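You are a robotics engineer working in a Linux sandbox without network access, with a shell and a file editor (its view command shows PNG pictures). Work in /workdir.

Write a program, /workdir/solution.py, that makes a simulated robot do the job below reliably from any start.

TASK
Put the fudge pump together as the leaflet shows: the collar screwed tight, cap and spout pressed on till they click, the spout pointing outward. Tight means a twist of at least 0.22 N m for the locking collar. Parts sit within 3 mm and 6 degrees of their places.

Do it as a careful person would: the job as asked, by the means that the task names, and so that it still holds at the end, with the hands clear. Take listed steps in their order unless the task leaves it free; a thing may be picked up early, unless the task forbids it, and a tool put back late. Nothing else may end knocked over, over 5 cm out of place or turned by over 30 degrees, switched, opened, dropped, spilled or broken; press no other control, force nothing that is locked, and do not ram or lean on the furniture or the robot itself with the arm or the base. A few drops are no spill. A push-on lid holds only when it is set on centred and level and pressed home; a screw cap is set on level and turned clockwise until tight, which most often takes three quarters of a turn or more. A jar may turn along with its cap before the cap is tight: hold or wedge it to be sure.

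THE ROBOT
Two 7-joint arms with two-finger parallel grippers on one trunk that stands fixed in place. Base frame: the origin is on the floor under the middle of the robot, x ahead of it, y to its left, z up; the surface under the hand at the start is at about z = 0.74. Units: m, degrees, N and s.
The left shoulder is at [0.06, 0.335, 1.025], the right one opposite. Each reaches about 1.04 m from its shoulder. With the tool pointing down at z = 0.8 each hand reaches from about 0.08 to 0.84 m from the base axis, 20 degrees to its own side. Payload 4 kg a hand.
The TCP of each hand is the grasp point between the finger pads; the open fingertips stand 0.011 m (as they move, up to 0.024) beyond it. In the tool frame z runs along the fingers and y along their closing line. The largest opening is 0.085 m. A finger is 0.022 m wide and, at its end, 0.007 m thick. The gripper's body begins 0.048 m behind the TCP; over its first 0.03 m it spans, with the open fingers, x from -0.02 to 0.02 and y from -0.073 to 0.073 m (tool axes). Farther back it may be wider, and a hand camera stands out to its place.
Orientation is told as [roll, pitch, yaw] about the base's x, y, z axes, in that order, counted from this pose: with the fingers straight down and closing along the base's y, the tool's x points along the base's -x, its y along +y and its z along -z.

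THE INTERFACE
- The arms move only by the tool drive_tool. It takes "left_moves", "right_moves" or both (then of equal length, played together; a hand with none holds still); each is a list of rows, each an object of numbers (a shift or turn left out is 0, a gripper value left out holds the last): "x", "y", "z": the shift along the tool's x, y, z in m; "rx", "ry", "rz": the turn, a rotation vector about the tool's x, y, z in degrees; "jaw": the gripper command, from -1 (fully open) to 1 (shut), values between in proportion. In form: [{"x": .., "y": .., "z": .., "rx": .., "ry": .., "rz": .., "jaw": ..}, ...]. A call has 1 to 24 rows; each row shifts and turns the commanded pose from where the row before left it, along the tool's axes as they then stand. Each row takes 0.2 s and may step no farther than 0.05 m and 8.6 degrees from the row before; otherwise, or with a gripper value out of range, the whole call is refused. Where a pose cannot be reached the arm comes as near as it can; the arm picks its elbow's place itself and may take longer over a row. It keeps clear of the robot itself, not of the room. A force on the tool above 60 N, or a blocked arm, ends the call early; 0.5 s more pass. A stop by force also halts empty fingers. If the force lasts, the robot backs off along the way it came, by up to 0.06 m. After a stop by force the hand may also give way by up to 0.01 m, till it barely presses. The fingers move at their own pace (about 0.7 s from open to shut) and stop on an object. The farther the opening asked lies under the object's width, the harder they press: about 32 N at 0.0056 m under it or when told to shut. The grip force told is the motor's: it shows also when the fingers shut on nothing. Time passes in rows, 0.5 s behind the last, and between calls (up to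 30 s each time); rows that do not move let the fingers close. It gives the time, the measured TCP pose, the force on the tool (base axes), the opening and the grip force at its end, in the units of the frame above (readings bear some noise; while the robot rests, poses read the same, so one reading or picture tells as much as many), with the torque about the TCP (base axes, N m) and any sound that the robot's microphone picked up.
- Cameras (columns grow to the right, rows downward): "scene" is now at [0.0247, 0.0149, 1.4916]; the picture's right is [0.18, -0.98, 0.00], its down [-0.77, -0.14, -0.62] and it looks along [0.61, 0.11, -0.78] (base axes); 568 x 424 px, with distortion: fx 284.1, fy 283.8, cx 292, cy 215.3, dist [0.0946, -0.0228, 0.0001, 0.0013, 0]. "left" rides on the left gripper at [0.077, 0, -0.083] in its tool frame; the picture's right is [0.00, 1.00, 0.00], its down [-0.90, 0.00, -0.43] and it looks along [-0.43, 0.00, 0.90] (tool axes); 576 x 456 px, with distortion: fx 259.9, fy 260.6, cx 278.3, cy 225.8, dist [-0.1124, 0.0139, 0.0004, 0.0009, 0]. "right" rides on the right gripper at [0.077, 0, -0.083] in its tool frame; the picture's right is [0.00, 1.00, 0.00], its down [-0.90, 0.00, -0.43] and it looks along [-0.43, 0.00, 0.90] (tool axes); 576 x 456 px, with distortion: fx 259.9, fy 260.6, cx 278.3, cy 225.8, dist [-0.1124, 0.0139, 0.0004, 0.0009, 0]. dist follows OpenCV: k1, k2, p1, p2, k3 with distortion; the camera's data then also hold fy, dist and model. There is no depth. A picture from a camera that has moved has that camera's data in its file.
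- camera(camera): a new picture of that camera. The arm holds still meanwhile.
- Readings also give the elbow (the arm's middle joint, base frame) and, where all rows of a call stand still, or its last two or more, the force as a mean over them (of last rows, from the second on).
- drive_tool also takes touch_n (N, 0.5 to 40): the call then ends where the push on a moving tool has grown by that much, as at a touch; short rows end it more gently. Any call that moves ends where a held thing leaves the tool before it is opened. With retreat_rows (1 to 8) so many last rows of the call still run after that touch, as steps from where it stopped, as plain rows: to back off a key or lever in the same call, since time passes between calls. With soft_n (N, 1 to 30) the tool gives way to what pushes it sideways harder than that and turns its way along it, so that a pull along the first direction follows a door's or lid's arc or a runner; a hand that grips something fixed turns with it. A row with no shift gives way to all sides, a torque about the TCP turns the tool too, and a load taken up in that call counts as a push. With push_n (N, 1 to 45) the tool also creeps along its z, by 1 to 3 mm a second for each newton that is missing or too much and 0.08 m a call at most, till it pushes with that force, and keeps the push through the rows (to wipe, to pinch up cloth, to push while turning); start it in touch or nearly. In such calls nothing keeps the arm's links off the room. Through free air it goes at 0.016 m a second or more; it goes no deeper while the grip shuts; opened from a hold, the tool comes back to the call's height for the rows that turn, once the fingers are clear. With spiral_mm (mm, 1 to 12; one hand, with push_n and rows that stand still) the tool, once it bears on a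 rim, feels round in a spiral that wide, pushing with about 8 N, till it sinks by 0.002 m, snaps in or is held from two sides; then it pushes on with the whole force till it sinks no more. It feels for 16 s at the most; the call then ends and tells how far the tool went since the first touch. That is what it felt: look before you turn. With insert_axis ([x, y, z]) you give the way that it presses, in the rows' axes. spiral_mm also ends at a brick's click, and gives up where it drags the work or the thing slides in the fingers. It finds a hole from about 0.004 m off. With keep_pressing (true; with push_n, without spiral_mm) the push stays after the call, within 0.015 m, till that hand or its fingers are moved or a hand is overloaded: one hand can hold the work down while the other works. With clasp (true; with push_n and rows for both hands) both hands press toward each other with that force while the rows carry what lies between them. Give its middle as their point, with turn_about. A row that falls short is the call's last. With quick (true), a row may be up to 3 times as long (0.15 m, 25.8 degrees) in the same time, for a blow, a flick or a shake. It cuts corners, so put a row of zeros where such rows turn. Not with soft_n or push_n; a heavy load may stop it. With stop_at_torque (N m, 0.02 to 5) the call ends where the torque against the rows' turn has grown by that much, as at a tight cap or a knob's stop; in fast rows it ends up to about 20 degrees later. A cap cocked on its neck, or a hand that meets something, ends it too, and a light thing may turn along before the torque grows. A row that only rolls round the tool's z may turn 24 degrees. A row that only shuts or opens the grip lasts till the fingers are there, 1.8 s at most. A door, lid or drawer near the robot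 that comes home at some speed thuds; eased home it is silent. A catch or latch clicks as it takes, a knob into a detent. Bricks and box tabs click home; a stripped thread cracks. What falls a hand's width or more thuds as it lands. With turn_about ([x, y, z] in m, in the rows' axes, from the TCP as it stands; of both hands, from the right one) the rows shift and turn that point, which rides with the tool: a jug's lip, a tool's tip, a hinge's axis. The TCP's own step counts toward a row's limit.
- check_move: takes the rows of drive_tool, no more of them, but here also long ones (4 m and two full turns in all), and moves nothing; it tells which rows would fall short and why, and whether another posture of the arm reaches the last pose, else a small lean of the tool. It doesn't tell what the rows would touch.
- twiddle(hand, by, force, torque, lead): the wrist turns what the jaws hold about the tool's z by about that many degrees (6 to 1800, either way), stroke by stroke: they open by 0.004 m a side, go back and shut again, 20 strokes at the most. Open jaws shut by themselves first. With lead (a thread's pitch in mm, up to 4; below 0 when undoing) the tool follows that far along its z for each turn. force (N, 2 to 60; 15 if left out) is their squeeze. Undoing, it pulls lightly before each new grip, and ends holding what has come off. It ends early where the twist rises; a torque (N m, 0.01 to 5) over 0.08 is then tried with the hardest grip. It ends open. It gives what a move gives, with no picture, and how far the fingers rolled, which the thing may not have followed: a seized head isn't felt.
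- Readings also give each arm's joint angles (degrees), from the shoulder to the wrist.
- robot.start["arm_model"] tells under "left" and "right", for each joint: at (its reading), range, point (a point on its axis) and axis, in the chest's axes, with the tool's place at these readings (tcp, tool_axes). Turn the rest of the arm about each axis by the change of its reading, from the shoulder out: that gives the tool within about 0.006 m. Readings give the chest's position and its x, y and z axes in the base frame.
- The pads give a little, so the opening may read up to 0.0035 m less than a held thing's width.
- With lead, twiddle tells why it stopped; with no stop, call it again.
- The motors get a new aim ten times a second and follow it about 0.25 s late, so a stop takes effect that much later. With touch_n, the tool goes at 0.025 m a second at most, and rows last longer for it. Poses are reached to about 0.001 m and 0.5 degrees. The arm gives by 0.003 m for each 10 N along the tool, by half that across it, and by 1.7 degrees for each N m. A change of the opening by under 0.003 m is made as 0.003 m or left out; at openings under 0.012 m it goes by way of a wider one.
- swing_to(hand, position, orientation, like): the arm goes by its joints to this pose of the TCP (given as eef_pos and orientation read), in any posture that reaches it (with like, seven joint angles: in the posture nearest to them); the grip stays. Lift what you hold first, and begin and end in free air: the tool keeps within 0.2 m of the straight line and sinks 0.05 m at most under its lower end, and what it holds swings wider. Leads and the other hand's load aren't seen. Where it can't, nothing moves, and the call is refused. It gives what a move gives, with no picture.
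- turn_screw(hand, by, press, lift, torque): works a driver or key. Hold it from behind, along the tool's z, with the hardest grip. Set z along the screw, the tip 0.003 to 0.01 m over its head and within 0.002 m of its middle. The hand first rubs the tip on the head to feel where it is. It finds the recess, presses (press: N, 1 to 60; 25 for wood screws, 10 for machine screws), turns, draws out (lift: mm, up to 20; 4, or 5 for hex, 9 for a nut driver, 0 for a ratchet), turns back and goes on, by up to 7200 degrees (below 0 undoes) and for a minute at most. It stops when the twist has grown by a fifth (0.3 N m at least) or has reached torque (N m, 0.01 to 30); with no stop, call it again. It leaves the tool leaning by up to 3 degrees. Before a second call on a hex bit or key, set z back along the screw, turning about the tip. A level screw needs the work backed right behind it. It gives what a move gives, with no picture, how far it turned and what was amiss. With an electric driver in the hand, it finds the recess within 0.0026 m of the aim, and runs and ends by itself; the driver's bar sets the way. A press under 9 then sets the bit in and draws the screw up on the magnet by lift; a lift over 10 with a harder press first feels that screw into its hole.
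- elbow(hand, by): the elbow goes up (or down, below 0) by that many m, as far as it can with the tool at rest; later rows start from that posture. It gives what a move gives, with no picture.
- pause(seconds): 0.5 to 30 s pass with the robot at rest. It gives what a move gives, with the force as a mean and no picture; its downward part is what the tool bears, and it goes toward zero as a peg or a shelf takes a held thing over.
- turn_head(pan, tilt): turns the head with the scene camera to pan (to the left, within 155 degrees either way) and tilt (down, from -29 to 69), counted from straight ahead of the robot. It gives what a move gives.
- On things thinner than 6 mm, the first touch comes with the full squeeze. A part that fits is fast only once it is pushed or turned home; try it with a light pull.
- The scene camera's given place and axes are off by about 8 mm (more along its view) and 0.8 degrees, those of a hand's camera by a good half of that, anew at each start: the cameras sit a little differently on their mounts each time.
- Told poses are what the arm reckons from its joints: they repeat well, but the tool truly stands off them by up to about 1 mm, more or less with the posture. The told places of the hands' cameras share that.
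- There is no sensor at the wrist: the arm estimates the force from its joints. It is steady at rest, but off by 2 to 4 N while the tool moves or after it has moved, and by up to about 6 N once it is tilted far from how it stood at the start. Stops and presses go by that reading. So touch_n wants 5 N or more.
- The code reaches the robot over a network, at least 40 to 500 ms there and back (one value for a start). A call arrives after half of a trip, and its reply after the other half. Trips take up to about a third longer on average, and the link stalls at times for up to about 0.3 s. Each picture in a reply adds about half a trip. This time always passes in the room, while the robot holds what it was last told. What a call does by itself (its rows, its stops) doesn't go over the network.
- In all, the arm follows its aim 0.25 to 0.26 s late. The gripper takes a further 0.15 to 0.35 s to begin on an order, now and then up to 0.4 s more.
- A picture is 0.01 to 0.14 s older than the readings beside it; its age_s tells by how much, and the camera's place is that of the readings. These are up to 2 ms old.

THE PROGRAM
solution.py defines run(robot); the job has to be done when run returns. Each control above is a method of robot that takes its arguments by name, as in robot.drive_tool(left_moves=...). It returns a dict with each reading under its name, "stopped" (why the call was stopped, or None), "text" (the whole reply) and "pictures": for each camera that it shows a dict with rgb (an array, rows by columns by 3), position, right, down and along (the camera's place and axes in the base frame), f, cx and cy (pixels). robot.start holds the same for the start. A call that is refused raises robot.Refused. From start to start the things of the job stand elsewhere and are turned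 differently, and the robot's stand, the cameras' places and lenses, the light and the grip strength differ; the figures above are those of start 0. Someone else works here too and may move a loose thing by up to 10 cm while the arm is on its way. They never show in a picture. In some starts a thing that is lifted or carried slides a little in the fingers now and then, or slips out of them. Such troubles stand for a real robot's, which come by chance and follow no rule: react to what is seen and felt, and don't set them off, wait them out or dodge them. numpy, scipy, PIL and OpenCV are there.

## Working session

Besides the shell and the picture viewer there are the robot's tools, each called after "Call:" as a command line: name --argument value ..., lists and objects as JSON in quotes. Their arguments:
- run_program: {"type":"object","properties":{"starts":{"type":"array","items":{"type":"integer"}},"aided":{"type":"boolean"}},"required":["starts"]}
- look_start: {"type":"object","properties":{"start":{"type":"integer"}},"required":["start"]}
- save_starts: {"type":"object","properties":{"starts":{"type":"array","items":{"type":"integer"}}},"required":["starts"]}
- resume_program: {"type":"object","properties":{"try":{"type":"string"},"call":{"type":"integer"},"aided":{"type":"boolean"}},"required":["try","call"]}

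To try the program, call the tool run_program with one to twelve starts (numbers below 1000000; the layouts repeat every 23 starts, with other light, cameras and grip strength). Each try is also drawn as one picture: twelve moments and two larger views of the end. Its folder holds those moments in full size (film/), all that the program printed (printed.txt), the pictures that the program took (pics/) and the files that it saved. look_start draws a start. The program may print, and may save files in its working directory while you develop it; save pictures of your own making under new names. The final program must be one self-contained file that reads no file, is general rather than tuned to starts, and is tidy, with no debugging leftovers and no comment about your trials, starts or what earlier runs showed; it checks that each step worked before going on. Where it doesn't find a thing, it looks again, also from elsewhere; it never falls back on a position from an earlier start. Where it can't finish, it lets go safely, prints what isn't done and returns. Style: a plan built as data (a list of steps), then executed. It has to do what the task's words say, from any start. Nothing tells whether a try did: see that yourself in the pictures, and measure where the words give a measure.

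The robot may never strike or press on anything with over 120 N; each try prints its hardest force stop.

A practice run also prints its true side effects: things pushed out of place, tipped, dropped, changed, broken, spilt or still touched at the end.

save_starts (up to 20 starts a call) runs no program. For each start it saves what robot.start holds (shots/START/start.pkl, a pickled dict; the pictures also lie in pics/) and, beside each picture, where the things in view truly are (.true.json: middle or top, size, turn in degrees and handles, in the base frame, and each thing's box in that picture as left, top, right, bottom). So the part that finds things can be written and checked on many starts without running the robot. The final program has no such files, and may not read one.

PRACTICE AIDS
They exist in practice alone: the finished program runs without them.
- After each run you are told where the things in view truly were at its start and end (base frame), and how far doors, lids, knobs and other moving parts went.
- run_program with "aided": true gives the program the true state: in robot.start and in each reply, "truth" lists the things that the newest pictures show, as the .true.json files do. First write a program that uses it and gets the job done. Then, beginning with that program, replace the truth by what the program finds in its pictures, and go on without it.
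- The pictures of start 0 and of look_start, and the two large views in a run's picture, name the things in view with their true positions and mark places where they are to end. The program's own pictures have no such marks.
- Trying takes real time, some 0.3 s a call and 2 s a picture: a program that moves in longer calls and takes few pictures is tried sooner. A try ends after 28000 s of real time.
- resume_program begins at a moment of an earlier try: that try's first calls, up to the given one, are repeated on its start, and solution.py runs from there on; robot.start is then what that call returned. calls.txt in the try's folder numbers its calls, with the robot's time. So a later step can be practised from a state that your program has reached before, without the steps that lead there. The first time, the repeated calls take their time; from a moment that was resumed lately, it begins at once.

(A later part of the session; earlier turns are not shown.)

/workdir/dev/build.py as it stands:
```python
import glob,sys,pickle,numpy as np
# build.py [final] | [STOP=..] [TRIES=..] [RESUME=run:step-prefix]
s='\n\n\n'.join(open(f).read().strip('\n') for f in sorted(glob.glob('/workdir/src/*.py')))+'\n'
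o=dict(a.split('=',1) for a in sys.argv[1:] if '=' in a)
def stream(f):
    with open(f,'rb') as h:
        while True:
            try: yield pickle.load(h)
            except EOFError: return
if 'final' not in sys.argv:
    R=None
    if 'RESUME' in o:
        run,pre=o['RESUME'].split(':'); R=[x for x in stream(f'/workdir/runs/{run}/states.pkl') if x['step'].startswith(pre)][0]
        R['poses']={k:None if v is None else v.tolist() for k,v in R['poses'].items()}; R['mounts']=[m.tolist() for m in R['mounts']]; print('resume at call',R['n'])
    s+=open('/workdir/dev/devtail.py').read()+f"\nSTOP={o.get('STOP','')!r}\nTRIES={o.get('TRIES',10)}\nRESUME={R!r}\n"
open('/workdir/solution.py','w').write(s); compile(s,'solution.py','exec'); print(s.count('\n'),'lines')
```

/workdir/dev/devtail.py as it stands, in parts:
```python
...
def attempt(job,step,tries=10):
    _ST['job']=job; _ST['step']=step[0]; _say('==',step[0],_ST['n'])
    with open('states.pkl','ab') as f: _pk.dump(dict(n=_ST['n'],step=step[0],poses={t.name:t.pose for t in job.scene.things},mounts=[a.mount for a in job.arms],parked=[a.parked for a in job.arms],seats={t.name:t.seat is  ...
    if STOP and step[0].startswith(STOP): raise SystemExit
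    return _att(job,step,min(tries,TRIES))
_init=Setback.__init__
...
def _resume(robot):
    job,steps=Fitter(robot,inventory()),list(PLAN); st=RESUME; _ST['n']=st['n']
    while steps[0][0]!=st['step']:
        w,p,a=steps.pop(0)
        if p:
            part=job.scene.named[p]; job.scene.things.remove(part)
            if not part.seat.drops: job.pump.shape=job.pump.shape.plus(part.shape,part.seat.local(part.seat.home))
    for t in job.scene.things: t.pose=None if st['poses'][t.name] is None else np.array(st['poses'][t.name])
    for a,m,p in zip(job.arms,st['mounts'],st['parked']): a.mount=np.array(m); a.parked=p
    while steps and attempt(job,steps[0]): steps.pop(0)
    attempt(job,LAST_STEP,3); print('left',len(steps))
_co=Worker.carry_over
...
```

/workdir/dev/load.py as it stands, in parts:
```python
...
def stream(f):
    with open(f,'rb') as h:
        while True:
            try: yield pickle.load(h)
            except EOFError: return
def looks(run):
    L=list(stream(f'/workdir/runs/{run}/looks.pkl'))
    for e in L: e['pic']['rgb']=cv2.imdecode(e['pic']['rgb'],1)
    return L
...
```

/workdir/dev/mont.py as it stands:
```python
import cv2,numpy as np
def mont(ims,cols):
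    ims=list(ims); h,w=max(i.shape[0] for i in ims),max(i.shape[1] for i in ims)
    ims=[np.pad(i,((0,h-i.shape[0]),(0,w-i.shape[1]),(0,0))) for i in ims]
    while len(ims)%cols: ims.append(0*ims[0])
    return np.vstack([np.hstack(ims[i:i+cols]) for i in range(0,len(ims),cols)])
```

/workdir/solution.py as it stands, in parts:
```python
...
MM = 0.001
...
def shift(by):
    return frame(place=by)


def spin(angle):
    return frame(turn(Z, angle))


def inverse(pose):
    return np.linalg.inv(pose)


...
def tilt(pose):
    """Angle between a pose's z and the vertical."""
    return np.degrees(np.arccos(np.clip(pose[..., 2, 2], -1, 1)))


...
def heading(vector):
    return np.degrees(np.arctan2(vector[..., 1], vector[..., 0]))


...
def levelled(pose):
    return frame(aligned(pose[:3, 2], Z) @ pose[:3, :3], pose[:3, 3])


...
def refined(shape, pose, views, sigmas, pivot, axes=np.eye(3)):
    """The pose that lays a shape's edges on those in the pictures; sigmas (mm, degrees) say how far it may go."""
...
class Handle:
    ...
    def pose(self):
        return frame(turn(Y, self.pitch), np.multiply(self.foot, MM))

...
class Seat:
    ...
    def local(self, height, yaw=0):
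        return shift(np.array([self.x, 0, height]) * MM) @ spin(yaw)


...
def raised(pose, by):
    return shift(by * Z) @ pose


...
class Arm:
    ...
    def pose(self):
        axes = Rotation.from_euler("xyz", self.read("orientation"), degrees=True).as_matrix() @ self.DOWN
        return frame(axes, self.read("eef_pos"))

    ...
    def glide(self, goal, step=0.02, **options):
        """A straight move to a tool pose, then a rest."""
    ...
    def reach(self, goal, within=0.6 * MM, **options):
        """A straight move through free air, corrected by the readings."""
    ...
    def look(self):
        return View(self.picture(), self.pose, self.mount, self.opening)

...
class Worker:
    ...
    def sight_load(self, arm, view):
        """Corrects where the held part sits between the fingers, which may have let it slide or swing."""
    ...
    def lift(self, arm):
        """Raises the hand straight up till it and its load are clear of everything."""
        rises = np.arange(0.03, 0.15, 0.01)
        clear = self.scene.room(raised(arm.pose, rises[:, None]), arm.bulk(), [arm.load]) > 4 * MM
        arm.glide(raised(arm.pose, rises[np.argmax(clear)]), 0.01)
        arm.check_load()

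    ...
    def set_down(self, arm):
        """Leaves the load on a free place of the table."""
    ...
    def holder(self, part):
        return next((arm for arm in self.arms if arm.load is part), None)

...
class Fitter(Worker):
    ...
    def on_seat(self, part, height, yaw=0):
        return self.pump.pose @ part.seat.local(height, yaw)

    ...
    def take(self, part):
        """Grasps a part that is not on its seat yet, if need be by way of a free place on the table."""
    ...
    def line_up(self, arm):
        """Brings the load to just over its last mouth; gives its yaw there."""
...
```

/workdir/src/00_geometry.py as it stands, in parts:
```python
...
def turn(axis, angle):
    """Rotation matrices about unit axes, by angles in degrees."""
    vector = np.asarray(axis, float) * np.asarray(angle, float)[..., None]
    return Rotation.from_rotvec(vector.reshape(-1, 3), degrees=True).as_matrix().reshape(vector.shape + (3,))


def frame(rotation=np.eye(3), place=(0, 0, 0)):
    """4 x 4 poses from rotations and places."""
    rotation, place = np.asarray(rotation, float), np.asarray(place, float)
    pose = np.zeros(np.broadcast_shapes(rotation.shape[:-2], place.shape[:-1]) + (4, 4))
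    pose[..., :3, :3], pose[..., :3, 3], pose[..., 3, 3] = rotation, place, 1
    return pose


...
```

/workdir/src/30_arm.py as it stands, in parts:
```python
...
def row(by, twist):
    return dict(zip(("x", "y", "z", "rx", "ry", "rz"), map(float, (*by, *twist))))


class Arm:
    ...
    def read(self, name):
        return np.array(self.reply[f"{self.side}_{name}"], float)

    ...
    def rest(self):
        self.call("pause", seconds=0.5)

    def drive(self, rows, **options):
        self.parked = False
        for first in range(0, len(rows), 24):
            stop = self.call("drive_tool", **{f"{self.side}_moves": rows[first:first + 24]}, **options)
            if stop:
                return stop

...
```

```bash
cd /workdir && cat src/20_vision.py; cat dev/load.py dev/par.sh; nproc
```

```text
# ---------------------------------------------------------------- seeing

MOUNT = frame(np.array([[0, 1, 0], [-0.9032, 0, -0.4293], [-0.4293, 0, 0.9032]]).T, (0.077, 0, -0.083))
FINGER_EDGES = MM * np.array([
    [7.55, -42.6, 11, -4.62, -42.6, 11], [-11, -42.6, 5.07, -11, -42.6, -25.08],
    [11.58, -42.64, 10.46, 0.35, -42.47, 10.9], [17.32, -33.28, -62.64, 17.35, -38.42, -56.61],
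    [12.36, -71.61, -53.29, 12.14, -73.03, -44.11], [10.51, -7.97, -48.69, 10.71, -2.62, -50.2],
    [7.08, -55.78, -22.16, 6.87, -55.89, -10.24], [7.54, -67.7, -34.19, 7.46, -62.29, -32.24],
    [-11.23, -61.23, -42.13, -11.84, -60.15, -53.25]]).reshape(-1, 2, 3)


def blurred(image, sigma):
    return cv2.GaussianBlur(image, (0, 0), sigma)


def gradients(image):
    return [cv2.Sobel(image, -1, *order, scale=1 / 8) for order in ((1, 0), (0, 1))]


def grown(mask, by):
    return cv2.dilate(mask.astype(np.uint8), cv2.getStructuringElement(cv2.MORPH_ELLIPSE, (2 * by + 1,) * 2)) > 0


def sampled(image, pixels):
    """Bilinear samples of an image at complex pixel places (a two-dimensional array)."""
    return cv2.remap(image, pixels.real.astype("f"), pixels.imag.astype("f"), cv2.INTER_LINEAR)


class Lens:
    """Projection from a camera's frame to pixels, as complex numbers: column + row * j."""

    def __init__(self, picture):
        self.focus = (picture["f"], picture.get("fy", picture["f"]))
        self.centre = complex(picture["cx"], picture["cy"])
        self.distortion = [float(k) for k in picture.get("dist", [0] * 5)]

    def pixels(self, points):
        k1, k2, p1, p2, k3 = self.distortion
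        depth = np.maximum(points[..., 2], 0.005)
        x, y = np.clip(points[..., 0] / depth, -3, 3), np.clip(points[..., 1] / depth, -3, 3)
        r2 = x * x + y * y
        scale = 1 + r2 * (k1 + r2 * (k2 + r2 * k3)) + 2 * (p1 * y + p2 * x)
        return self.focus[0] * (x * scale + p2 * r2) + 1j * self.focus[1] * (y * scale + p1 * r2) + self.centre

    def edges(self, points, tangents):
        """Pixels of edge samples, and the edges' unit normals there."""
        pixels = self.pixels(points)
        along = self.pixels(points + 1e-4 * tangents) - pixels
        return pixels, -1j * along / (np.abs(along) + 1e-12)

    def slopes(self, points, normals, pivot):
        """How far edge samples move along their normals as the thing shifts and turns about pivot."""
        pixels = self.pixels(points)
        slope = np.stack([((self.pixels(points + 1e-5 * axis) - pixels) / (normals + 1e-12)).real / 1e-5
                          for axis in (X, Y, Z)], 1)
        return slope, np.cross(points - pivot, slope)


def calibrated_mount(pictures):
    """The camera's pose in the tool frame, from the outline of the open fingers in its pictures."""
    lens = Lens(pictures[0])
    grey = np.median([picture["rgb"].mean(2) for picture in pictures], 0).astype("f")
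    ends = np.r_[FINGER_EDGES, FINGER_EDGES[:, ::-1] * (1, -1, 1)]
    points = np.linspace(ends[:, 0], ends[:, 1], 10, axis=1).reshape(-1, 3)
    tangents = np.repeat(unit(ends[:, 1] - ends[:, 0]), 10, 0)
    offsets = np.array(list(product(range(-12, 13), range(-12, 13), range(-15, 16, 3)))) * MM
    pixels, normals = lens.edges(carry(inverse(MOUNT), points[1::3]) + offsets[:, None], tangents[1::3] @ MOUNT[:3, :3])
    soft = blurred(np.log(grey + 10), 2)
    contrast = np.tanh(sampled(soft, pixels + 4 * normals) - sampled(soft, pixels - 4 * normals)).mean(1)
    seen, grey = shift(offsets[np.argmax(contrast)]) @ inverse(MOUNT), blurred(grey, 0.7)
    drift = np.zeros(6)
    for reach in (8, 6, 4, 3, 2.5, 2.5):
        local = carry(seen, points)
        pixels, normals = lens.edges(local, tangents @ seen[:3, :3].T)
        steps = np.arange(-reach, reach + 0.1, 0.25)
        rise = np.subtract(*[sampled(grey, pixels[:, None] + normals[:, None] * (steps + d)) for d in (0.75, -0.75)])
        peak, top = rise.argmax(1), rise.max(1)
        mass = np.maximum(rise - 0.6 * top[:, None], 0) * (np.abs(steps - steps[peak, None]) < 1.6)
        good = (top > 12) & (np.abs(steps[peak]) < reach) & (pixels.real > 3) & (pixels.imag < len(grey) - 4)
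        step = robust_step(np.hstack(lens.slopes(local, normals, np.zeros(3))), mass @ steps / (mass.sum(1) + 1e-9),
                           good / 0.4 ** 2, reach / 8, np.repeat([0.006, 0.006], 3), drift)
        seen, drift = frame(turn(step[3:], np.degrees(1)), step[:3]) @ seen, drift + step
    return inverse(seen)


def robust_step(slopes, misses, weights, scale, sigmas, drift):
    """The pose change that best closes the misses, with outliers played down and a prior on the total drift."""
    step, prior = np.zeros(6), np.diag(1 / np.square(sigmas))
    for slack in (4, 2, 1, 1, 1):
        weighted = slopes.T * (weights / (1 + ((misses - slopes @ step) / (scale * slack)) ** 2))
        step = np.linalg.solve(weighted @ slopes + prior, weighted @ misses - prior @ drift)
    return step


class View:
    """One picture of a hand camera, with its place and its edge maps. Maps are kept as 16-bit fixed-point numbers."""
    COLOURS = ("teal", "yellow", "plain", "dark")
    LEVEL, ONE = 64, 8192

    def __init__(self, picture, tool, mount, opening):
        self.lens, self.tool, self.pose = Lens(picture), tool, tool @ mount
        image = blurred(picture["rgb"].astype("f"), 0.7)
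        dx, dy = gradients(image)
        xx, yy, xy = (blurred((a * b).mean(2), 0.7) for a, b in ((dx, dx), (dy, dy), (dx, dy)))
        self.faint = max(3.0, 2.5 * float(np.sqrt(np.median(xx + yy))))
        self.image = np.int16(self.LEVEL * image)
        self.grain = np.int16(self.ONE * np.dstack([xx - yy, 2 * xy]) / (xx + yy + self.faint ** 2)[..., None])
        red, green, blue = np.moveaxis(image, 2, 0)
        teal = (red < 0.7 * green) & (blue > 0.7 * green)
        yellow = (blue < 0.5 * green) & (red > 0.9 * green) & (red > 70)
        light = image.max(2) > max(95, 0.62 * np.percentile(image.max(2), 65))
        masks = [teal, yellow, ~teal & ~yellow, ~grown(light, 2)]
        self.flags = np.packbits(np.dstack(masks + list(map(grown, masks, (2, 2, 2, 5)))), 2, "little")[..., 0]
        self.hand = self.covered([carry(tool, piece) for piece in hand_pieces(opening)], 4)
        self.hand[[0, 1, -2, -1]] = self.hand[:, [0, 1, -2, -1]] = True
        self.free, self.maps = ~self.hand, {}

    def coloured(self, colour, nearly=False):
        """The free pixels that have a colour, or that lie next to it."""
        return self.free & (self.flags & 1 << self.COLOURS.index(colour) + 4 * nearly > 0)

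    def covered(self, hulls, margin):
        mask = np.zeros_like(self.flags)
        for hull in hulls:
            local = carry(inverse(self.pose), hull)
            pixels = self.lens.pixels(local[3 * local[:, 2] > np.abs(local[:, :2]).max(1)])
            if len(pixels) > 2:
                cv2.fillConvexPoly(mask, cv2.convexHull(np.int32(np.round(np.c_[pixels.real, pixels.imag]))), 1)
        return grown(mask, margin)

    def exclude(self, things, level=TABLE):
        """From now on, pay no heed to what is covered by the pieces of these things that stand over a level."""
        hulls = [carry(thing.pose, hull) for thing in things for hull in thing.shape.hulls]
        hulls = [hull for hull in hulls if hull[:, 2].max() > level]
        self.free, self.maps = ~self.hand & ~self.covered(hulls, 2), {}
        return self

    def at(self, image, pixels):
        rows, columns = image.shape[:2]
        return image[np.clip(pixels.imag + 0.5, 0, rows - 1).astype(int),
                     np.clip(pixels.real + 0.5, 0, columns - 1).astype(int)]

    def shows(self, points):
        """The share of the points that the picture has a free view of."""
        local = carry(inverse(self.pose), points)
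        return float(np.mean(self.at(self.free, self.lens.pixels(local)) & (local[:, 2] > 0.05)))

    def sparkle(self):
        """How strongly edges of all directions meet at each pixel, as they do on small shiny things."""
        green = self.image[..., 1] / np.float32(self.LEVEL)
        dx, dy = (slope / (green + 20) * self.coloured("plain") for slope in gradients(green))
        xx, yy, xy = (blurred(a * b, 3) for a, b in ((dx, dx), (dy, dy), (dx, dy)))
        least = np.maximum(xx + yy - np.hypot(xx - yy, 2 * xy), 0)
        return least / (least + 0.04 ** 2)

    def evidence(self, colour, blur):
        """Per pixel: edge direction (two channels), presence of such a thing, and whether the pixel counts."""
        if colour not in self.maps:
            hint = np.int16(self.ONE * (self.sparkle() if colour == "plain" else self.coloured(colour)))
            self.maps = {colour: np.dstack([self.grain * self.coloured(colour, True)[..., None], hint])}
        if blur not in self.maps:
            soft = np.dstack([blurred(self.maps[colour], blur), np.full(self.free.shape, self.ONE, np.int16)])
            self.maps = {colour: self.maps[colour], blur: soft * self.free[..., None]}
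        return self.maps[blur]

    def probe(self, shape, pose, reach):
        """Slopes, misses and weights of a shape's edges against the nearest edges in the picture."""
        relative = inverse(self.pose) @ pose
        points, tangents = shape.outline(inverse(relative)[:3, 3])
        points = carry(relative, points)
        pixels, normals = self.lens.edges(points, tangents @ relative[:3, :3].T)
        free = self.at(self.free, pixels)
        if not free.any():
            return np.zeros((0, 3)), np.zeros((0, 3)), np.zeros(0), np.zeros(0)
        points, pixels, normals = points[free], pixels[free], normals[free]
        steps = np.arange(-reach - 1.5, reach + 1.6, 0.5)
        left, mid, right = (sampled(self.image, pixels[:, None] + normals[:, None] * (steps + aside)) / self.LEVEL
                            for aside in (-1j, 0, 1j))
        profile, steps = (left + 2 * mid + right) / 4, steps[3:-3]
        across, along = (np.sqrt((change ** 2).mean(2)) / 2
                         for change in (profile[:, 4:] - profile[:, :-4], (right - left)[:, 3:-3]))
        before, here, after = across[:, :-2], across[:, 1:-1], across[:, 2:]
        usable = self.at(self.coloured(shape.colour, True), pixels[:, None] + normals[:, None] * steps)
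        peaks = (here > before) & (here >= after) & (here > 1.5 * along) & usable
        best = np.argmax(peaks * np.sqrt(here) * np.exp(-(steps / reach) ** 2), 1)
        before, here, after, found = (a[np.arange(len(best)), best] for a in (before, here, after, peaks))
        misses = steps[best] + 0.25 * np.clip((after - before) / (2 * here - before - after + 1e-6), -1, 1)
        slopes = self.lens.slopes(points, normals, np.zeros(3))[0] @ self.pose[:3, :3].T
        return slopes, carry(self.pose, points), misses, found * here ** 2 / (here ** 2 + self.faint ** 2)


def likeness(shape, poses, views, blur, count=128):
    """How well a shape's outline matches the pictures, for many poses at once: 0 by chance, 1 at best."""
    total, seen = np.zeros(len(poses)), np.zeros(len(poses))
    middle = shape.edges[:, :3].mean(0, keepdims=True)
    middles, size = carry(poses, middle)[:, 0], np.linalg.norm(shape.edges[:, :3] - middle, axis=1).max()
    for view in views:
        evidence = view.evidence(shape.colour, blur)
        x, y, depth = carry(inverse(view.pose), middles).T
        inside = np.flatnonzero((np.abs(x) < 1.4 * depth + size) & (np.abs(y) < 1.1 * depth + size))
        for chunk in np.array_split(inside, len(inside) // 2000 + 1) if len(inside) else ():
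            relative = (inverse(view.pose) @ poses[chunk]).astype("f")
            samples = shape.sketch(-(relative[:, None, :3, 3] @ relative[:, :3, :3])[:, 0], count)
            points = carry(relative, samples[..., :3])
            tangents = samples[..., 3:] @ np.swapaxes(relative[:, :3, :3], 1, 2)
            u, v = (tangents[..., k] * points[..., 2] - points[..., k] * tangents[..., 2] for k in (0, 1))
            found = sampled(evidence, view.lens.pixels(points)) / np.float32(view.ONE)
            match = (found[..., 0] * (v * v - u * u) - found[..., 1] * 2 * u * v) / (u * u + v * v + 1e-12)
            total[chunk] += (match + shape.sparkle * found[..., 2]).mean(1)
            seen[chunk] += found[..., 3].mean(1)
    return total / (seen + 0.25 * len(views) ** 0.5)


def refined(shape, pose, views, sigmas, pivot, axes=np.eye(3)):
    """The pose that lays a shape's edges on those in the pictures; sigmas (mm, degrees) say how far it may go."""
    sigmas, drift = np.r_[np.multiply(sigmas[:3], MM), np.radians(sigmas[3:])], np.zeros(6)
    axes = np.kron(np.eye(2), axes)
    for reach in (4, 3, 2, 2, 1.5):
        slopes, points, misses, weights = map(np.concatenate, zip(*[view.probe(shape, pose, reach) for view in views]))
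        slopes = np.c_[slopes, np.cross(points - carry(pose, pivot[None]), slopes)] @ axes
        step = robust_step(slopes, misses, weights / 2, reach / 3, sigmas, drift)
        pose, drift = nudged(pose, axes @ step, pivot), drift + step
    return pose


import glob,pickle,time,sys
for f in sorted(glob.glob('/workdir/src/*.py')): exec(compile(open(f).read(),f,'exec'))
np.set_printoptions(precision=2,suppress=True,linewidth=200)
sys.path.insert(0,'/workdir/dev')
from mont import mont
def rpy2R(o): return Rotation.from_euler('xyz',o,degrees=True).as_matrix()@np.diag([-1.,1,-1])
def logviews(run,start,mode='eef'):
    L=[e for e in pickle.load(open(f'/workdir/runs/{run}/log.pkl','rb')) if e[1]!='scene']
    M={}
    for h in('left','right'):
        ps=[e[2] for e in L if e[1]==h and e[4][h+'_gripper_width']>.0845]
        if len(ps)<3: ps=[pickle.load(open(f'/workdir/shots/{start}/start.pkl','rb'))['pictures'][h]]
        M[h]=calibrated_mount(ps[:8])
    out=[]
    for n,c,p,t,r in L:
        T=frame(rpy2R(r[c+'_orientation']),r[c+'_eef_pos']) if mode=='eef' else frame(np.c_[p['right'],p['down'],p['along']],p['position'])@inverse(MOUNT)
        v=View(p,T,M[c],r[c+'_gripper_width']); v.rgb=p['rgb']; v.truth=t or []; v.side=c; v.w=r[c+'_gripper_width']; out.append(v)
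    return out,M
def draw(v,items,X0=None,half=.05,size=420,mask=False):
    im=np.ascontiguousarray(v.rgb[...,::-1]).copy()
    if mask: im[~v.free]=im[~v.free]*.7+np.array([60,0,60])
    if X0 is None: c=v.rgb.shape[1]/2+.5j*v.rgb.shape[0]; s=size/v.rgb.shape[1]; wh=(size,int(v.rgb.shape[0]*s))
    else:
        l=carry(inverse(v.pose),np.array([X0])); c=v.lens.pixels(l)[0]; s=size/2/(half/l[0,2]*260); wh=(size,size)
    o=wh[0]/2+.5j*wh[1]
    im=cv2.warpAffine(im,np.array([[-s,0,o.real+s*c.real],[0,-s,o.imag+s*c.imag]]),wh,flags=cv2.INTER_CUBIC)
    for sh,pose in items:
        rel=inverse(v.pose)@pose; P,_=sh.outline(inverse(rel)[:3,3]); q=v.lens.pixels(carry(rel,P)); q=q[v.at(~v.hand,q)]
        for u in o-s*(q-c): cv2.circle(im,(int(u.real*8),int(u.imag*8)),9,(0,0,255),-1,cv2.LINE_AA,3)
    return im
NAMES={'large valve ball':'BALL','small valve ball':'BALL','pump spring':'SPRING','pump plunger':'PLUNGER','pump cover':'COVER','portion ring':'RING','locking collar':'COLLAR','plunger cap':'CAP','pump spout':'SPOUT','pump body':'BODY','fudge pump leaflet':'LEAFLET','large drying board':'LARGE_BOARD','small drying board':'SMALL_BOARD'}
def tcentre(t):
    return np.array({'pump spout':(.024,0,.035)}.get(t['name'],(0,0,t['size'][2]/2)))
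def tposes(t):
    """candidate poses from a truth entry"""
    c=tcentre(t)
    if t['name']=='fudge pump leaflet':
        R=turn(Z,t['yaw']+90); return frame(R,np.r_[t['centre'][:2],TABLE]-R@(.0965,0,0))[None]
    if t['tilt']<1 or 'ball' in t['name']: R=turn(Z,t['yaw'])[None]
    else:
        R=np.array([turn(turn(Z,a)@X,t['tilt'])@turn(Z,b) for a in range(0,360,6) for b in (range(0,360,6) if t['name'] in('pump spout','pump cover') else [0])])
        if t['name'] in('pump spout','pump cover'): R=R[np.abs(wrapped(heading(R[:,:,0])-t['yaw']))<6]
    return frame(R,np.array(t['centre'])-R@c)
def tfit(t,views):
    sh=globals()[NAMES[t['name']]]; P=tposes(t)
    p=P[np.argmax(likeness(sh,P,views,1.5))] if len(P)>1 else P[0]
    return sh,p
def fscore(sh,pose,views,blur=1.):
    tot=n=0
    for v in views:
        if not hasattr(v,'ev'): v.ev={}
        k=(sh.colour,blur)
        if k not in v.ev: v.ev[k]=v.evidence(sh.colour,blur)
        rel=inverse(v.pose)@pose; P,T=sh.outline(inverse(rel)[:3,3]); px,nm=v.lens.edges(carry(rel,P),T@rel[:3,:3].T)
        f=sampled(v.ev[k],px[None])[0]; n2=nm*nm
        tot+=(f[:,0]*n2.real+f[:,1]*n2.imag).sum(); n+=f[:,3].sum()
    return tot/(n+1)
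def near(V,c,n):
    c=np.array(c)
    d=[np.linalg.norm(v.pose[:3,3]-c) if v.at(~v.hand,v.lens.pixels(carry(inverse(v.pose),c[None])))[0] and carry(inverse(v.pose),c[None])[0,2]>.03 else 9 for v in V]
    return [V[i] for i in np.argsort(d)[:n] if d[i]<9]
def stream(f):
    with open(f,'rb') as h:
        while True:
            try: yield pickle.load(h)
            except EOFError: return
def looks(run):
    L=list(stream(f'/workdir/runs/{run}/looks.pkl'))
    for e in L: e['pic']['rgb']=cv2.imdecode(e['pic']['rgb'],1)
    return L
def mkview(e,mount=None):
    v=View(e['pic'],e['tool'],e['mount'] if mount is None else mount,e['w']); v.rgb=e['pic']['rgb']; v.truth=e['truth'] or []; v.side=e['side']; v.e=e; return v
def surveyviews(L):
    M={h:calibrated_mount([e['pic'] for e in L[:12] if e['side']==h]) for h in('left','right')}
    return [mkview(e,M[e['side']]) for e in L[:12]],M
def rss():
    return [int(re.search(k+r':\s+(\d+)',s).group(1))//1024 for k in('VmRSS','VmHWM')]
TN={'body':'pump body','cover':'pump cover','cap':'plunger cap','collar':'locking collar','plunger':'pump plunger','spout':'pump spout','spring':'pump spring','small board':'small drying board','large board':'large drying board'}
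def alltruth(L):
    out=[]
    for e in L[::-1]:
        for t in e['truth'] or []:
            if not any(u['name']==t['name'] and (t['name']!='portion ring' or np.linalg.norm(np.subtract(u['centre'],t['centre']))<.01) for u in out): out.append(t)
    return out
def err(th,T,pose=None):
    pose=th.pose if pose is None else pose
    ts=[t for t in T if t['name']==TN.get(th.name) or ('ball' in th.name and 'ball' in t['name']) or (th.name.endswith(' ring') and 'portion' in t['name'])]
    if pose is None or not ts: return None
    def d(t): return (carry(pose,np.array([(.024,0,.035) if 'spout' in t['name'] else (0,0,.008) if 'ball' in t['name'] else (0,0,t['size'][2]/2)]))[0]-t['centre'])*1000
    t=min(ts,key=lambda t:np.linalg.norm(d(t)))
    return np.r_[d(t),tilt(pose),t['tilt'],wrapped(heading(pose[:3,0])-t['yaw'])]
#!/bin/bash
# par.sh script args... : runs the script on halves of the args in two processes
export OMP_NUM_THREADS=1; s=$1; shift; A=("$@"); n=${#A[@]}; h=$(( (n+1)/2 ))
PIC=a python $s ${A[@]:0:$h} > /tmp/par1.txt 2>&1 &
PIC=b python $s ${A[@]:$h} > /tmp/par2.txt 2>&1; wait; cat /tmp/par1.txt /tmp/par2.txt
2
```

```bash
cd /workdir && cat src/25_search.py | sed -n 1,135p; cat > /tmp/a.py <<'EOF'
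exec(open('/workdir/dev/load.py').read())
for e in stream('runs/036_start4013/looks.pkl'):
    if e['step'].startswith('put the cover') and e['n']>360:
        print(e['n'],[(t['name'],t['centre'],t['yaw'],t['tilt'],t['size']) for t in e['truth'] if t['name'] in('pump cover','pump body')])
EOF
python /tmp/a.py
```

```text
# ---------------------------------------------------------------- finding things

FLAT_SIGMAS = (2, 2, 0.3, 0.01, 0.01, 2)    # how well the pose of an upright thing is known, in mm and degrees


@dataclass(eq=False)
class Handle:
    """A round stretch by which a part can be held; in mm and degrees."""
    width: float
    span: tuple              # its lower and upper end
    lows: tuple              # heights to try for the pads' lowest corner
    lean: float = None       # the lean of the hand that suits the pump best; none: only for moving the part aside
    rests: tuple = (0,)      # tilts of the stretch at which the part can be set down, the best first
    bearings: tuple = ()     # the sides from which to take it, the best first; none: from any side
    foot: tuple = (0, 0, 0)  # where its heights count from, in the part's frame
    pitch: float = 0         # how far it is turned from the part's z toward its x

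    @property
    def pose(self):
        return frame(turn(Y, self.pitch), np.multiply(self.foot, MM))

    @property
    def middle(self):
        return carry(self.pose, np.mean(self.span) * MM * Z[None])[0]

    def fits(self, opening):
        return abs(opening - self.width * MM) < 4 * MM

    def levers(self, points):
        """How far points of the part lie beside this stretch."""
        return np.linalg.norm(carry(inverse(self.pose), points)[:, :2], axis=1)

    def squared(self, held):
        """The part's pose in the tool frame once the pads have centred this stretch between them."""
        axis, middle = (held @ self.pose)[:3, 2], carry(held, self.middle[None])[0]
        rotation = aligned(axis, unit(axis * (1, 0, 1))) @ held[:3, :3]
        return frame(rotation, middle * (1, 0, 1) - rotation @ self.middle)


@dataclass
class Goal:
    """Poses that will do for a part, their costs, and from how far above it comes down."""
    poses: np.ndarray
    costs: np.ndarray
    rise: float


@dataclass(frozen=True)
class Seat:
    """Where a part goes, in the frame of the pump's body; in mm and degrees."""
    x: float
    home: float              # height of its foot in the finished pump
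    mouths: tuple            # heights at which it has to be threaded in or on
    let_go: float = None     # height at which the hand leaves it, if not at home
    drops: bool = False      # it falls from there, into the body
    click: float = 0         # force that presses it home as it is set on, in N
    sure: float = 0.3        # the likeness from which it counts as seen there
    play: float = 3          # how high over home it may be seen
    feel: bool = True        # it may be rubbed round on a rim to find its way
    yaws: tuple = tuple(range(0, 360, 15))
    yaw_cost: float = 0

    @property
    def end(self):
        return self.home if self.let_go is None else self.let_go

    @property
    def snag(self):
        """A part that stops this far short, in m, bears on a rim."""
        return np.clip((self.mouths[-1] - self.end) / 2, 3.5, 8) * MM

    def local(self, height, yaw=0):
        return shift(np.array([self.x, 0, height]) * MM) @ spin(yaw)


@dataclass(eq=False)
class Thing:
    """A thing on the table: how to search for it, how to hold it, and where it was last seen."""
    name: str
    shape: Shape
    anchor: tuple            # its most telling point, in mm
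    tilts: tuple = (0,)      # how it may rest, as turns about its x
    rolls: int = 1           # headings to try about its own z
    grid: float = 3.0        # search step in mm
    facing: float = 180      # how far its x may point from straight ahead
    sure: float = 0.22       # the likeness from which it counts as seen
    handles: tuple = ()
    seat: Seat = None
    round: bool = True       # turning it about its z changes nothing that matters
    flips: bool = False      # either end may be up
    wiry: bool = False       # it is too fine to be made out between the fingers
    upright: bool = False    # a grip on it as it lies is too unsure for fitting it, so it is stood up first
    key: Shape = None        # the piece of it that shows how the pump is turned, once it is on its seat
    gripped: Shape = None    # how it looks between the fingers, if not as on the table
    pose: np.ndarray = None
    clicked: bool = False
    escapes: int = 0         # how often it was gone when the hand came for it
    vain: tuple = ()         # places where it seemed to be, but was not to be had

    @property
    def pivot(self):
        return np.multiply(self.anchor, MM)

    @property
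    def place(self):
        return carry(self.pose, self.pivot[None])[0]

    def forget(self):
        if self.pose is not None:
            self.vain, self.pose = (*self.vain, self.place), None

    def rests(self):
        """Poses in which it may rest with its anchor over the origin."""
        rolled = turn(Z, np.arange(self.rolls) * 360 / self.rolls)
        rotations = []
        for angle in self.tilts:
            if angle == 0:
                rotations += list(rolled)
            elif 0 < angle < 20:
                rotations += [turn(turn(Z, way) @ X, angle) @ roll for way in range(0, 360, 60) for roll in rolled]
            else:
                ways = max(self.rolls, int(np.ptp(self.shape.skin[:, 2]) / MM / 3) + 5)
                lying = turn(Z, np.arange(ways) * 360 / ways) @ turn(X, angle)
                rotations += [way @ roll for way in lying for roll in (rolled if self.wiry else rolled[:1])]
        rotations = np.array([rotation for rotation in rotations if abs(heading(rotation[:, 0])) <= self.facing])
        places = -rotations @ self.pivot
        places[:, 2] = -(rotations @ self.shape.skin.T)[:, 2].min(1)
        return frame(rotations, places)


def presence(thing, points, views):
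    """How much the pictures hint at such a thing around points, in the fainter views that show them."""
    levels = np.full((len(views), len(points)), np.nan)
    for level, view in zip(levels, views):
        pixels = view.lens.pixels(carry(inverse(view.pose), points))
365 [('pump cover', [0.65, -0.003, 0.986], -89.0, 4, [0.14, 0.14, 0.019]), ('pump body', [0.65, -0.062, 0.798], -90.0, 0, [0.116, 0.116, 0.116])]
371 [('pump cover', [0.65, -0.057, 0.948], -90.0, 1, [0.14, 0.14, 0.019]), ('pump body', [0.65, -0.062, 0.798], -90.0, 0, [0.116, 0.116, 0.116])]
383 [('pump cover', [0.651, -0.056, 0.874], -90.0, 0, [0.14, 0.14, 0.019]), ('pump body', [0.65, -0.062, 0.798], -90.0, 0, [0.116, 0.116, 0.116])]
406 [('pump cover', [0.65, -0.056, 0.849], -90.0, 0, [0.14, 0.14, 0.019]), ('pump body', [0.65, -0.062, 0.798], -90.0, 0, [0.116, 0.116, 0.116])]
410 [('pump cover', [0.65, -0.056, 0.849], -90.0, 0, [0.14, 0.14, 0.019]), ('pump body', [0.65, -0.062, 0.798], -90.0, 0, [0.116, 0.116, 0.116])]
414 [('pump cover', [0.65, -0.056, 0.849], -90.0, 0, [0.14, 0.14, 0.019]), ('pump body', [0.65, -0.062, 0.798], -90.0, 0, [0.116, 0.116, 0.116])]
```

```bash
cd /workdir && python - <<'EOF'
s=open('dev/build.py').read()
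s=s.replace("open('/workdir/solution.py','w')","if 'EXP' in o: s+=open('/workdir/dev/'+o['EXP']).read()\nopen('/workdir/solution.py','w')")
open('dev/build.py','w').write(s)
s=open('dev/devtail.py').read()
s=s.replace("    while steps and attempt(job,steps[0]): steps.pop(0)\n    attempt(job,LAST","    _ST['job']=job\n    if 'experiment' in globals(): return experiment(job)\n    while steps and attempt(job,steps[0]): steps.pop(0)\n    attempt(job,LAST")
open('dev/devtail.py','w').write(s)
EOF
cp solution.py dev/final_038.py
cat > dev/e1.py <<'EOF'

def experiment(job):
    part=job.scene.named['cover']; job.take(part); arm=job.holder(part); job.line_up(arm)
    def lean(): return np.degrees(np.arctan2(arm.held[0,2],-arm.held[2,2]))
    def at(h,dx,dy,yaw): return job.pump.pose@shift((dx*MM,dy*MM,0))@part.seat.local(h)@shift((-.0065,0,0))@spin(yaw)@shift((.0065,0,0))
    trials=[(0,0,0),(.7,0,0),(-.7,0,0),(1.3,0,0),(-1.3,0,0),(2,0,0),(0,.7,0),(0,-.7,0),(0,1.3,0),(0,-1.3,0),(0,2,0),(0,-2,0),(0,0,1),(0,0,-1),(0,0,2),(0,0,-2),(-2,0,0),(0,0,0)]
    for dx,dy,yaw in trials:
        if lean()<-8:
            job.lift(arm); job.set_down(arm); job.take(part); arm=job.holder(part); job.line_up(arm)
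        arm.reach(job.on_seat(part,125)@inverse(arm.held)); view=arm.look(); job.sight_load(arm,view)
        job.pump.pose=levelled(refined(job.pump.shape,job.pump.pose,[view],(1,1,.2,.01,.01,1),job.pump.pivot))
        arm.reach(at(120,dx,dy,yaw)@inverse(arm.held),.4*MM); l0=lean(); held=arm.held
        f0=arm.read('contact_force')
        stop=arm.glide(at(108,dx,dy,yaw)@inverse(arm.held),.003,touch_n=7)
        rel=inverse(job.on_seat(part,0))@arm.pose@held; f=arm.read('contact_force')-f0
        job.sight_load(arm,arm.look())
        T={t['name']:t for t in _ST['last']}
        print((dx,dy,yaw),'hand',rel[:3,3]*1000,'rot %.1f %.1f'%(heading(rel[:3,0]),tilt(rel)),'stop' if stop else '    ','F',f,'lean %.1f swing %.1f'%(l0,lean()-l0),'true',T['pump cover']['centre'],T['pump cover']['tilt'],T['pump body']['centre'][:2],'pump',job.pump.pose[:2,3]*1000,'%.1f'%heading(job.pump.pose[:3,0]))
        arm.glide(raised(arm.pose,.017),.004)
EOF
python dev/build.py RESUME="036_start4013:put the cover" EXP=e1.py
```

```text
resume at call 325
1964 lines
```

Call:
resume_program --try "036_start4013" --call 325 --aided true

```text
start 4013: the program ran to its end; ended at 1006 s after 361 calls; force stops 0; side effects: fp lid is still touched; picture: runs/039_start4013/film.png
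truly, at the start (base frame, m): large valve ball middle [0.429, -0.433, 0.749], turned -11.0 degrees; pump spring middle [0.451, 0.124, 0.765], turned -126.0 degrees; pump plunger middle [0.76, 0.167, 0.799], turned -172.0 degrees; pump cover middle [0.731, 0.277, 0.759], turned 0.0 degrees; portion ring middle [0.816, -0.366, 0.747], turned 15.0 degrees; portion ring middle [0.526, -0.423, 0.747], turned -80.0 degrees; small valve ball middle [0.755, -0.294, 0.747], turned 165.0 degrees; locking collar middle [0.453, -0.179, 0.757], turned 103.0 degrees; plunger cap middle [0.429, -0.257, 0.757], turned -80.0 degrees; pump spout middle [0.647, -0.337, 0.759], turned 149.0 degrees; pump body middle [0.65, -0.062, 0.798], turned -90.0 degrees; large drying board middle [0.645, 0.184, 0.751], turned -91.0 degrees
truly, at the end (base frame, m): pump plunger middle [0.649, -0.05, 0.871], turned -177.0 degrees; pump cover middle [0.649, -0.055, 0.872], turned -90.0 degrees; portion ring middle [0.816, -0.366, 0.747], turned 15.0 degrees; portion ring middle [0.526, -0.423, 0.747], turned -80.0 degrees; small valve ball middle [0.649, -0.095, 0.841], turned 104.0 degrees; locking collar middle [0.453, -0.179, 0.757], turned 103.0 degrees; plunger cap middle [0.429, -0.257, 0.757], turned -80.0 degrees; pump spout middle [0.647, -0.337, 0.759], turned 149.0 degrees; pump body middle [0.649, -0.061, 0.798], turned -91.0 degrees; large drying board middle [0.645, 0.184, 0.751], turned -91.0 degrees; fudge pump leaflet middle [0.916, -0.096, 0.873], turned -82.0 degrees; small drying board middle [0.662, -0.257, 0.772], turned -87.0 degrees
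56, 0.857] 1 [0.65, -0.062] pump [650.2 -61.6] -89.9
(1.3, 0, 0) hand [  1.4   1.  116.2] rot 0.1 0.2 stop F [-0.1  0.4  2.7] lean 13.8 swing -1.5 true [0.651, -0.058, 0.867] 2 [0.65, -0.062] pump [649.9 -61.8] -89.9
(-1.3, 0, 0) hand [ -0.5  -0.1 108.1] rot -0.2 0.1      F [-0.6  0.7  1.4] lean 12.6 swing -4.6 true [0.65, -0.055, 0.862] 6 [0.65, -0.062] pump [649.9 -61.7] -89.9
(2, 0, 0) hand [  1.7   0.5 116. ] rot -0.0 0.2 stop F [ 0.9 -1.9 -2.5] lean 8.1 swing -5.8 true [0.649, -0.057, 0.87] 7 [0.65, -0.062] pump [649.9 -61.6] -89.9
(0, 0.7, 0) hand [ -0.1   0.3 108.6] rot -0.3 0.2      F [-0.2 -0.6  1.8] lean 2.6 swing -0.1 true [0.65, -0.056, 0.857] 1 [0.65, -0.062] pump [650.1 -61.6] -89.8
(0, -0.7, 0) hand [  0.9  -0.3 108.3] rot -0.4 0.5      F [0.3 1.3 0.6] lean 3.0 swing 1.0 true [0.649, -0.057, 0.856] 1 [0.65, -0.062] pump [649.8 -61.4] -89.8
(0, 1.3, 0) hand [ -0.6   1.  108.4] rot -0.1 0.1      F [ 0.5 -0.6 -0.3] lean 6.3 swing -5.2 true [0.65, -0.055, 0.862] 6 [0.65, -0.062] pump [650.  -61.5] -89.7
(0, -1.3, 0) hand [  0.   -1.4 116.2] rot 0.2 0.2 stop F [-1.4  0.4  1.3] lean 1.8 swing -3.9 true [0.649, -0.056, 0.869] 5 [0.65, -0.062] pump [650.  -61.5] -89.7
(0, 2, 0) hand [ -0.2   2.3 107.9] rot -0.0 0.2      F [1.6 0.8 0. ] lean -1.0 swing -2.3 true [0.65, -0.056, 0.859] 3 [0.65, -0.062] pump [649.6 -61.5] -89.5
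(0, -2, 0) hand [ -3.3  -2.8 107.4] rot -0.3 0.3      F [-0.4  5.5  4.2] lean 3.2 swing -10.9 true [0.647, -0.051, 0.867] 11 [0.649, -0.061] pump [649.6 -60.7] -89.6
(0, 0, 1) hand [  0.5  -0.2 108.3] rot 1.0 0.1      F [-0.8  0.3  1.5] lean -1.2 swing -0.4 true [0.649, -0.056, 0.857] 1 [0.649, -0.061] pump [649.3 -60.8] -90.1
(0, 0, -1) hand [ -0.8  -0.2 108.9] rot -0.9 0.2      F [-0.5 -1.2 -0.3] lean -1.5 swing 0.2 true [0.649, -0.055, 0.857] 0 [0.649, -0.061] pump [649.  -60.9] -89.8
(0, 0, 2) hand [ -0.4   0.5 108.2] rot 2.0 0.3      F [-0.1  1.1  1.3] lean -0.8 swing -3.7 true [0.649, -0.055, 0.861] 5 [0.649, -0.061] pump [648.8 -60.8] -89.7
(0, 0, -2) hand [  0.4   0.  108.2] rot -1.7 0.0      F [-0.1 -0.2 -1.5] lean -4.5 swing -0.4 true [0.649, -0.056, 0.857] 1 [0.649, -0.061] pump [648.7 -60.7] -89.6
(-2, 0, 0) hand [ -2.1  -0.3 110.7] rot 0.0 0.2 stop F [-0.2  2.5  3.1] lean -3.0 swing -4.6 true [0.649, -0.053, 0.864] 5 [0.649, -0.061] pump [648.8 -60.9] -89.7
(0, 0, 0) hand [ -0.2  -0.4 107.5] rot 0.1 0.2      F [-2.4 -0.6  0.9] lean -7.5 swing 0.0 true [0.649, -0.056, 0.856] 0 [0.649, -0.061] pump [648.9 -60.8] -89.6
```

```bash
cd /workdir && cat > dev/e2.py <<'EOF'

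def follow(arm,tools,**o):
    rows=[]; prev=arm.pose
    for t in tools:
        c=inverse(prev)@t; rows.append(row(c[:3,3],Rotation.from_matrix(c[:3,:3]).as_rotvec(degrees=True))); prev=t
    s=arm.drive(rows,**o); arm.rest(); return s
def experiment(job):
    part=job.scene.named['cover']; job.take(part); arm=job.holder(part); job.line_up(arm)
    def lean(): return np.degrees(np.arctan2(arm.held[0,2],-arm.held[2,2]))
    def at(h,dx,dy,pitch=0): return job.pump.pose@shift((dx*MM,dy*MM,0))@part.seat.local(h)@shift((-.0065,0,0))@frame(turn(Y,-pitch))@shift((.0065,0,0))
    def rose(dx,dy):
        f=np.linspace(0,2*np.pi,47); r=1.7*np.sin(3*f); return [at(h,dx+a,dy+b) for h,a,b in zip(np.linspace(117,110,47),r*np.cos(f),r*np.sin(f))]+[at(108,dx,dy)]
    def circle(dx,dy):
        f=np.linspace(0,12*np.pi,47); r=np.interp(f,[0,2*np.pi,10*np.pi,12*np.pi],[0,1.5,1.5,0]); return [at(h,dx+a,dy+b) for h,a,b in zip(np.linspace(117,110,47),r*np.cos(f),r*np.sin(f))]+[at(108,dx,dy)]
    def hook(dx,dy):
        keys=np.array([(121,-2,5),(116,-2,5),(116,-2,5),(116,2.5,5),(116,2.5,5),(114.5,2,0),(114.5,1,0),(114.5,1,0),(111,1,0),(108,1,0)])
        k=np.linspace(0,len(keys)-1,4*len(keys)-3); return [at(np.interp(i,range(len(keys)),keys[:,0]),dx+np.interp(i,range(len(keys)),keys[:,1]),dy,np.interp(i,range(len(keys)),keys[:,2])) for i in k]
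    for way in (circle,rose,hook):
      for dx,dy in [(0,0),(1.6,0),(-1.6,0),(0,1.6),(0,-1.6),(1.4,1.4),(-1.4,-1.4),(1.4,-1.4),(-1.4,1.4)]:
        if lean()<-7:
            job.lift(arm); job.set_down(arm); job.take(part); arm=job.holder(part); job.line_up(arm)
        arm.reach(job.on_seat(part,125)@inverse(arm.held)); view=arm.look(); job.sight_load(arm,view)
        for _ in range(2): job.pump.pose=levelled(refined(job.pump.shape,job.pump.pose,[view],(1,1,.2,.01,.01,1),job.pump.pivot))
        arm.reach(at(120,dx,dy)@inverse(arm.held),.4*MM); l0=lean(); held=arm.held
        f0=arm.read('contact_force')
        stop=follow(arm,[p@inverse(held) for p in way(dx,dy)],touch_n=12)
        rel=inverse(job.on_seat(part,0))@arm.pose@held; f=arm.read('contact_force')-f0
        job.sight_load(arm,arm.look())
        T={t['name']:t for t in _ST['last']}
        print(way.__name__,(dx,dy),'hand',rel[:3,3]*1000,'stop' if stop else '    ','F',f,'lean %.1f swing %.1f'%(l0,lean()-l0),'true',T['pump cover']['centre'][2],T['pump cover']['tilt'],T['pump body']['centre'][:2],T['pump body']['yaw'],'pump',job.pump.pose[:2,3]*1000,'%.1f'%heading(job.pump.pose[:3,0]))
        arm.glide(raised(arm.pose,.017),.004)
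EOF
python dev/build.py RESUME="036_start4013:put the cover" EXP=e2.py
```

```text
resume at call 325
1976 lines
```

Call:
resume_program --try "036_start4013" --call 325 --aided true

```text
start 4013: the program ran to its end; ended at 1600 s after 656 calls; force stops 0; side effects: fp lid is still touched; picture: runs/040_start4013/film.png
truly, at the start (base frame, m): large valve ball middle [0.429, -0.433, 0.749], turned -11.0 degrees; pump spring middle [0.451, 0.124, 0.765], turned -126.0 degrees; pump plunger middle [0.76, 0.167, 0.799], turned -172.0 degrees; pump cover middle [0.731, 0.277, 0.759], turned 0.0 degrees; portion ring middle [0.816, -0.366, 0.747], turned 15.0 degrees; portion ring middle [0.526, -0.423, 0.747], turned -80.0 degrees; small valve ball middle [0.755, -0.294, 0.747], turned 165.0 degrees; locking collar middle [0.453, -0.179, 0.757], turned 103.0 degrees; plunger cap middle [0.429, -0.257, 0.757], turned -80.0 degrees; pump spout middle [0.647, -0.337, 0.759], turned 149.0 degrees; pump body middle [0.65, -0.062, 0.798], turned -90.0 degrees; large drying board middle [0.645, 0.184, 0.751], turned -91.0 degrees
truly, at the end (base frame, m): pump plunger middle [0.65, -0.05, 0.871], turned -176.0 degrees; pump cover middle [0.651, -0.055, 0.872], turned -90.0 degrees; portion ring middle [0.816, -0.366, 0.747], turned 15.0 degrees; portion ring middle [0.526, -0.423, 0.747], turned -80.0 degrees; locking collar middle [0.453, -0.179, 0.757], turned 103.0 degrees; plunger cap middle [0.429, -0.257, 0.757], turned -80.0 degrees; pump spout middle [0.647, -0.337, 0.759], turned 149.0 degrees; pump body middle [0.651, -0.062, 0.798], turned -89.0 degrees; large drying board middle [0.645, 0.184, 0.751], turned -91.0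 degrees; fudge pump leaflet middle [0.916, -0.096, 0.873], turned -82.0 degrees; small drying board middle [0.662, -0.257, 0.772], turned -87.0 degrees
, -0.062] -90.0 pump [650.4 -62. ] -90.0
rose (1.6, 0) hand [  0.1   0.2 111.3]      F [-2.8 -0.8  5.9] lean 17.8 swing -13.6 true 0.873 15 [0.65, -0.062] -90.0 pump [650.  -61.8] -89.8
rose (-1.6, 0) hand [ -1.3   0.2 109.2]      F [-0.1 -4.2  3.1] lean 5.5 swing -5.3 true 0.863 6 [0.65, -0.062] -90.0 pump [650.2 -61.7] -90.0
rose (0, 1.6) hand [ -1.8   3.6 109. ]      F [-1.1  4.6  4.8] lean 6.7 swing -8.5 true 0.865 9 [0.65, -0.062] -90.0 pump [650.2 -61.5] -89.7
rose (0, -1.6) hand [ -0.1  -1.  107.1]      F [-0.5 -1.5  1.8] lean 0.5 swing -0.1 true 0.856 1 [0.65, -0.062] -90.0 pump [650.5 -61.3] -89.8
rose (1.4, 1.4) hand [ -0.1   1.1 111. ]      F [-1.4  1.2  7.4] lean 1.0 swing -13.8 true 0.873 15 [0.65, -0.062] -90.0 pump [650.5 -61.3] -89.8
rose (-1.4, -1.4) hand [ -1.1  -2.3 109.4]      F [ 1.2 -4.   4.3] lean 13.3 swing -2.1 true 0.86 3 [0.65, -0.062] -90.0 pump [650.4 -61.5] -89.9
rose (1.4, -1.4) hand [  0.3  -1.2 107.5]      F [ 0.9 -0.4 -0.3] lean 18.5 swing 3.7 true 0.852 3 [0.651, -0.061] -89.0 pump [650.6 -60.1] -89.2
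rose (-1.4, 1.4) hand [ -2.1   1.2 109.2]      F [0.6 0.1 1.2] lean 22.7 swing -8.8 true 0.866 10 [0.651, -0.061] -89.0 pump [650.8 -60.7] -89.1
hook (0, 0) hand [ -0.1  -0.2 109.3]      F [-3.9  3.6  2.2] lean 19.3 swing -8.9 true 0.866 11 [0.651, -0.061] -89.0 pump [650.7 -60.7] -89.4
hook (1.6, 0) hand [  1.8   0.3 110. ]      F [-0.4  2.4  3.6] lean 16.0 swing 2.3 true 0.855 2 [0.651, -0.061] -89.0 pump [651.3 -60.5] -89.7
hook (-1.6, 0) hand [ -0.9  -0.  107.8]      F [-0.4  0.   1.4] lean 23.3 swing 0.4 true 0.856 0 [0.651, -0.061] -89.0 pump [651.1 -61.2] -89.2
hook (0, 1.6) hand [ -0.1   2.  111.5]      F [-2.5  2.9  5.3] lean 23.7 swing -6.7 true 0.866 8 [0.651, -0.062] -89.0 pump [651.  -61.4] -89.2
hook (0, -1.6) hand [  0.8  -1.4 108.7]      F [ 1.3 -0.8  1.7] lean 23.0 swing 0.7 true 0.856 0 [0.651, -0.062] -89.0 pump [651.  -61.3] -89.3
hook (1.4, 1.4) hand [  1.3   1.3 109.2]      F [-3.9  4.   1.4] lean 24.1 swing -0.3 true 0.857 1 [0.651, -0.062] -89.0 pump [650.8 -61.1] -89.3
hook (-1.4, -1.4) hand [ -0.4  -1.7 107.8]      F [-0.8  0.3  0.7] lean 24.6 swing 0.1 true 0.856 1 [0.651, -0.062] -89.0 pump [651.  -61.4] -89.4
hook (1.4, -1.4) hand [  1.1  -0.8 108.4]      F [-0.1  5.1  2.9] lean 25.5 swing 0.2 true 0.856 1 [0.651, -0.062] -89.0 pump [650.9 -61.2] -89.1
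hook (-1.4, 1.4) hand [  0.3   1.3 108.2]      F [-0.1 -1.4  2.4] lean 27.8 swing 0.2 true 0.856 1 [0.651, -0.062] -89.0 pump [650.8 -61.4] -89.3
```

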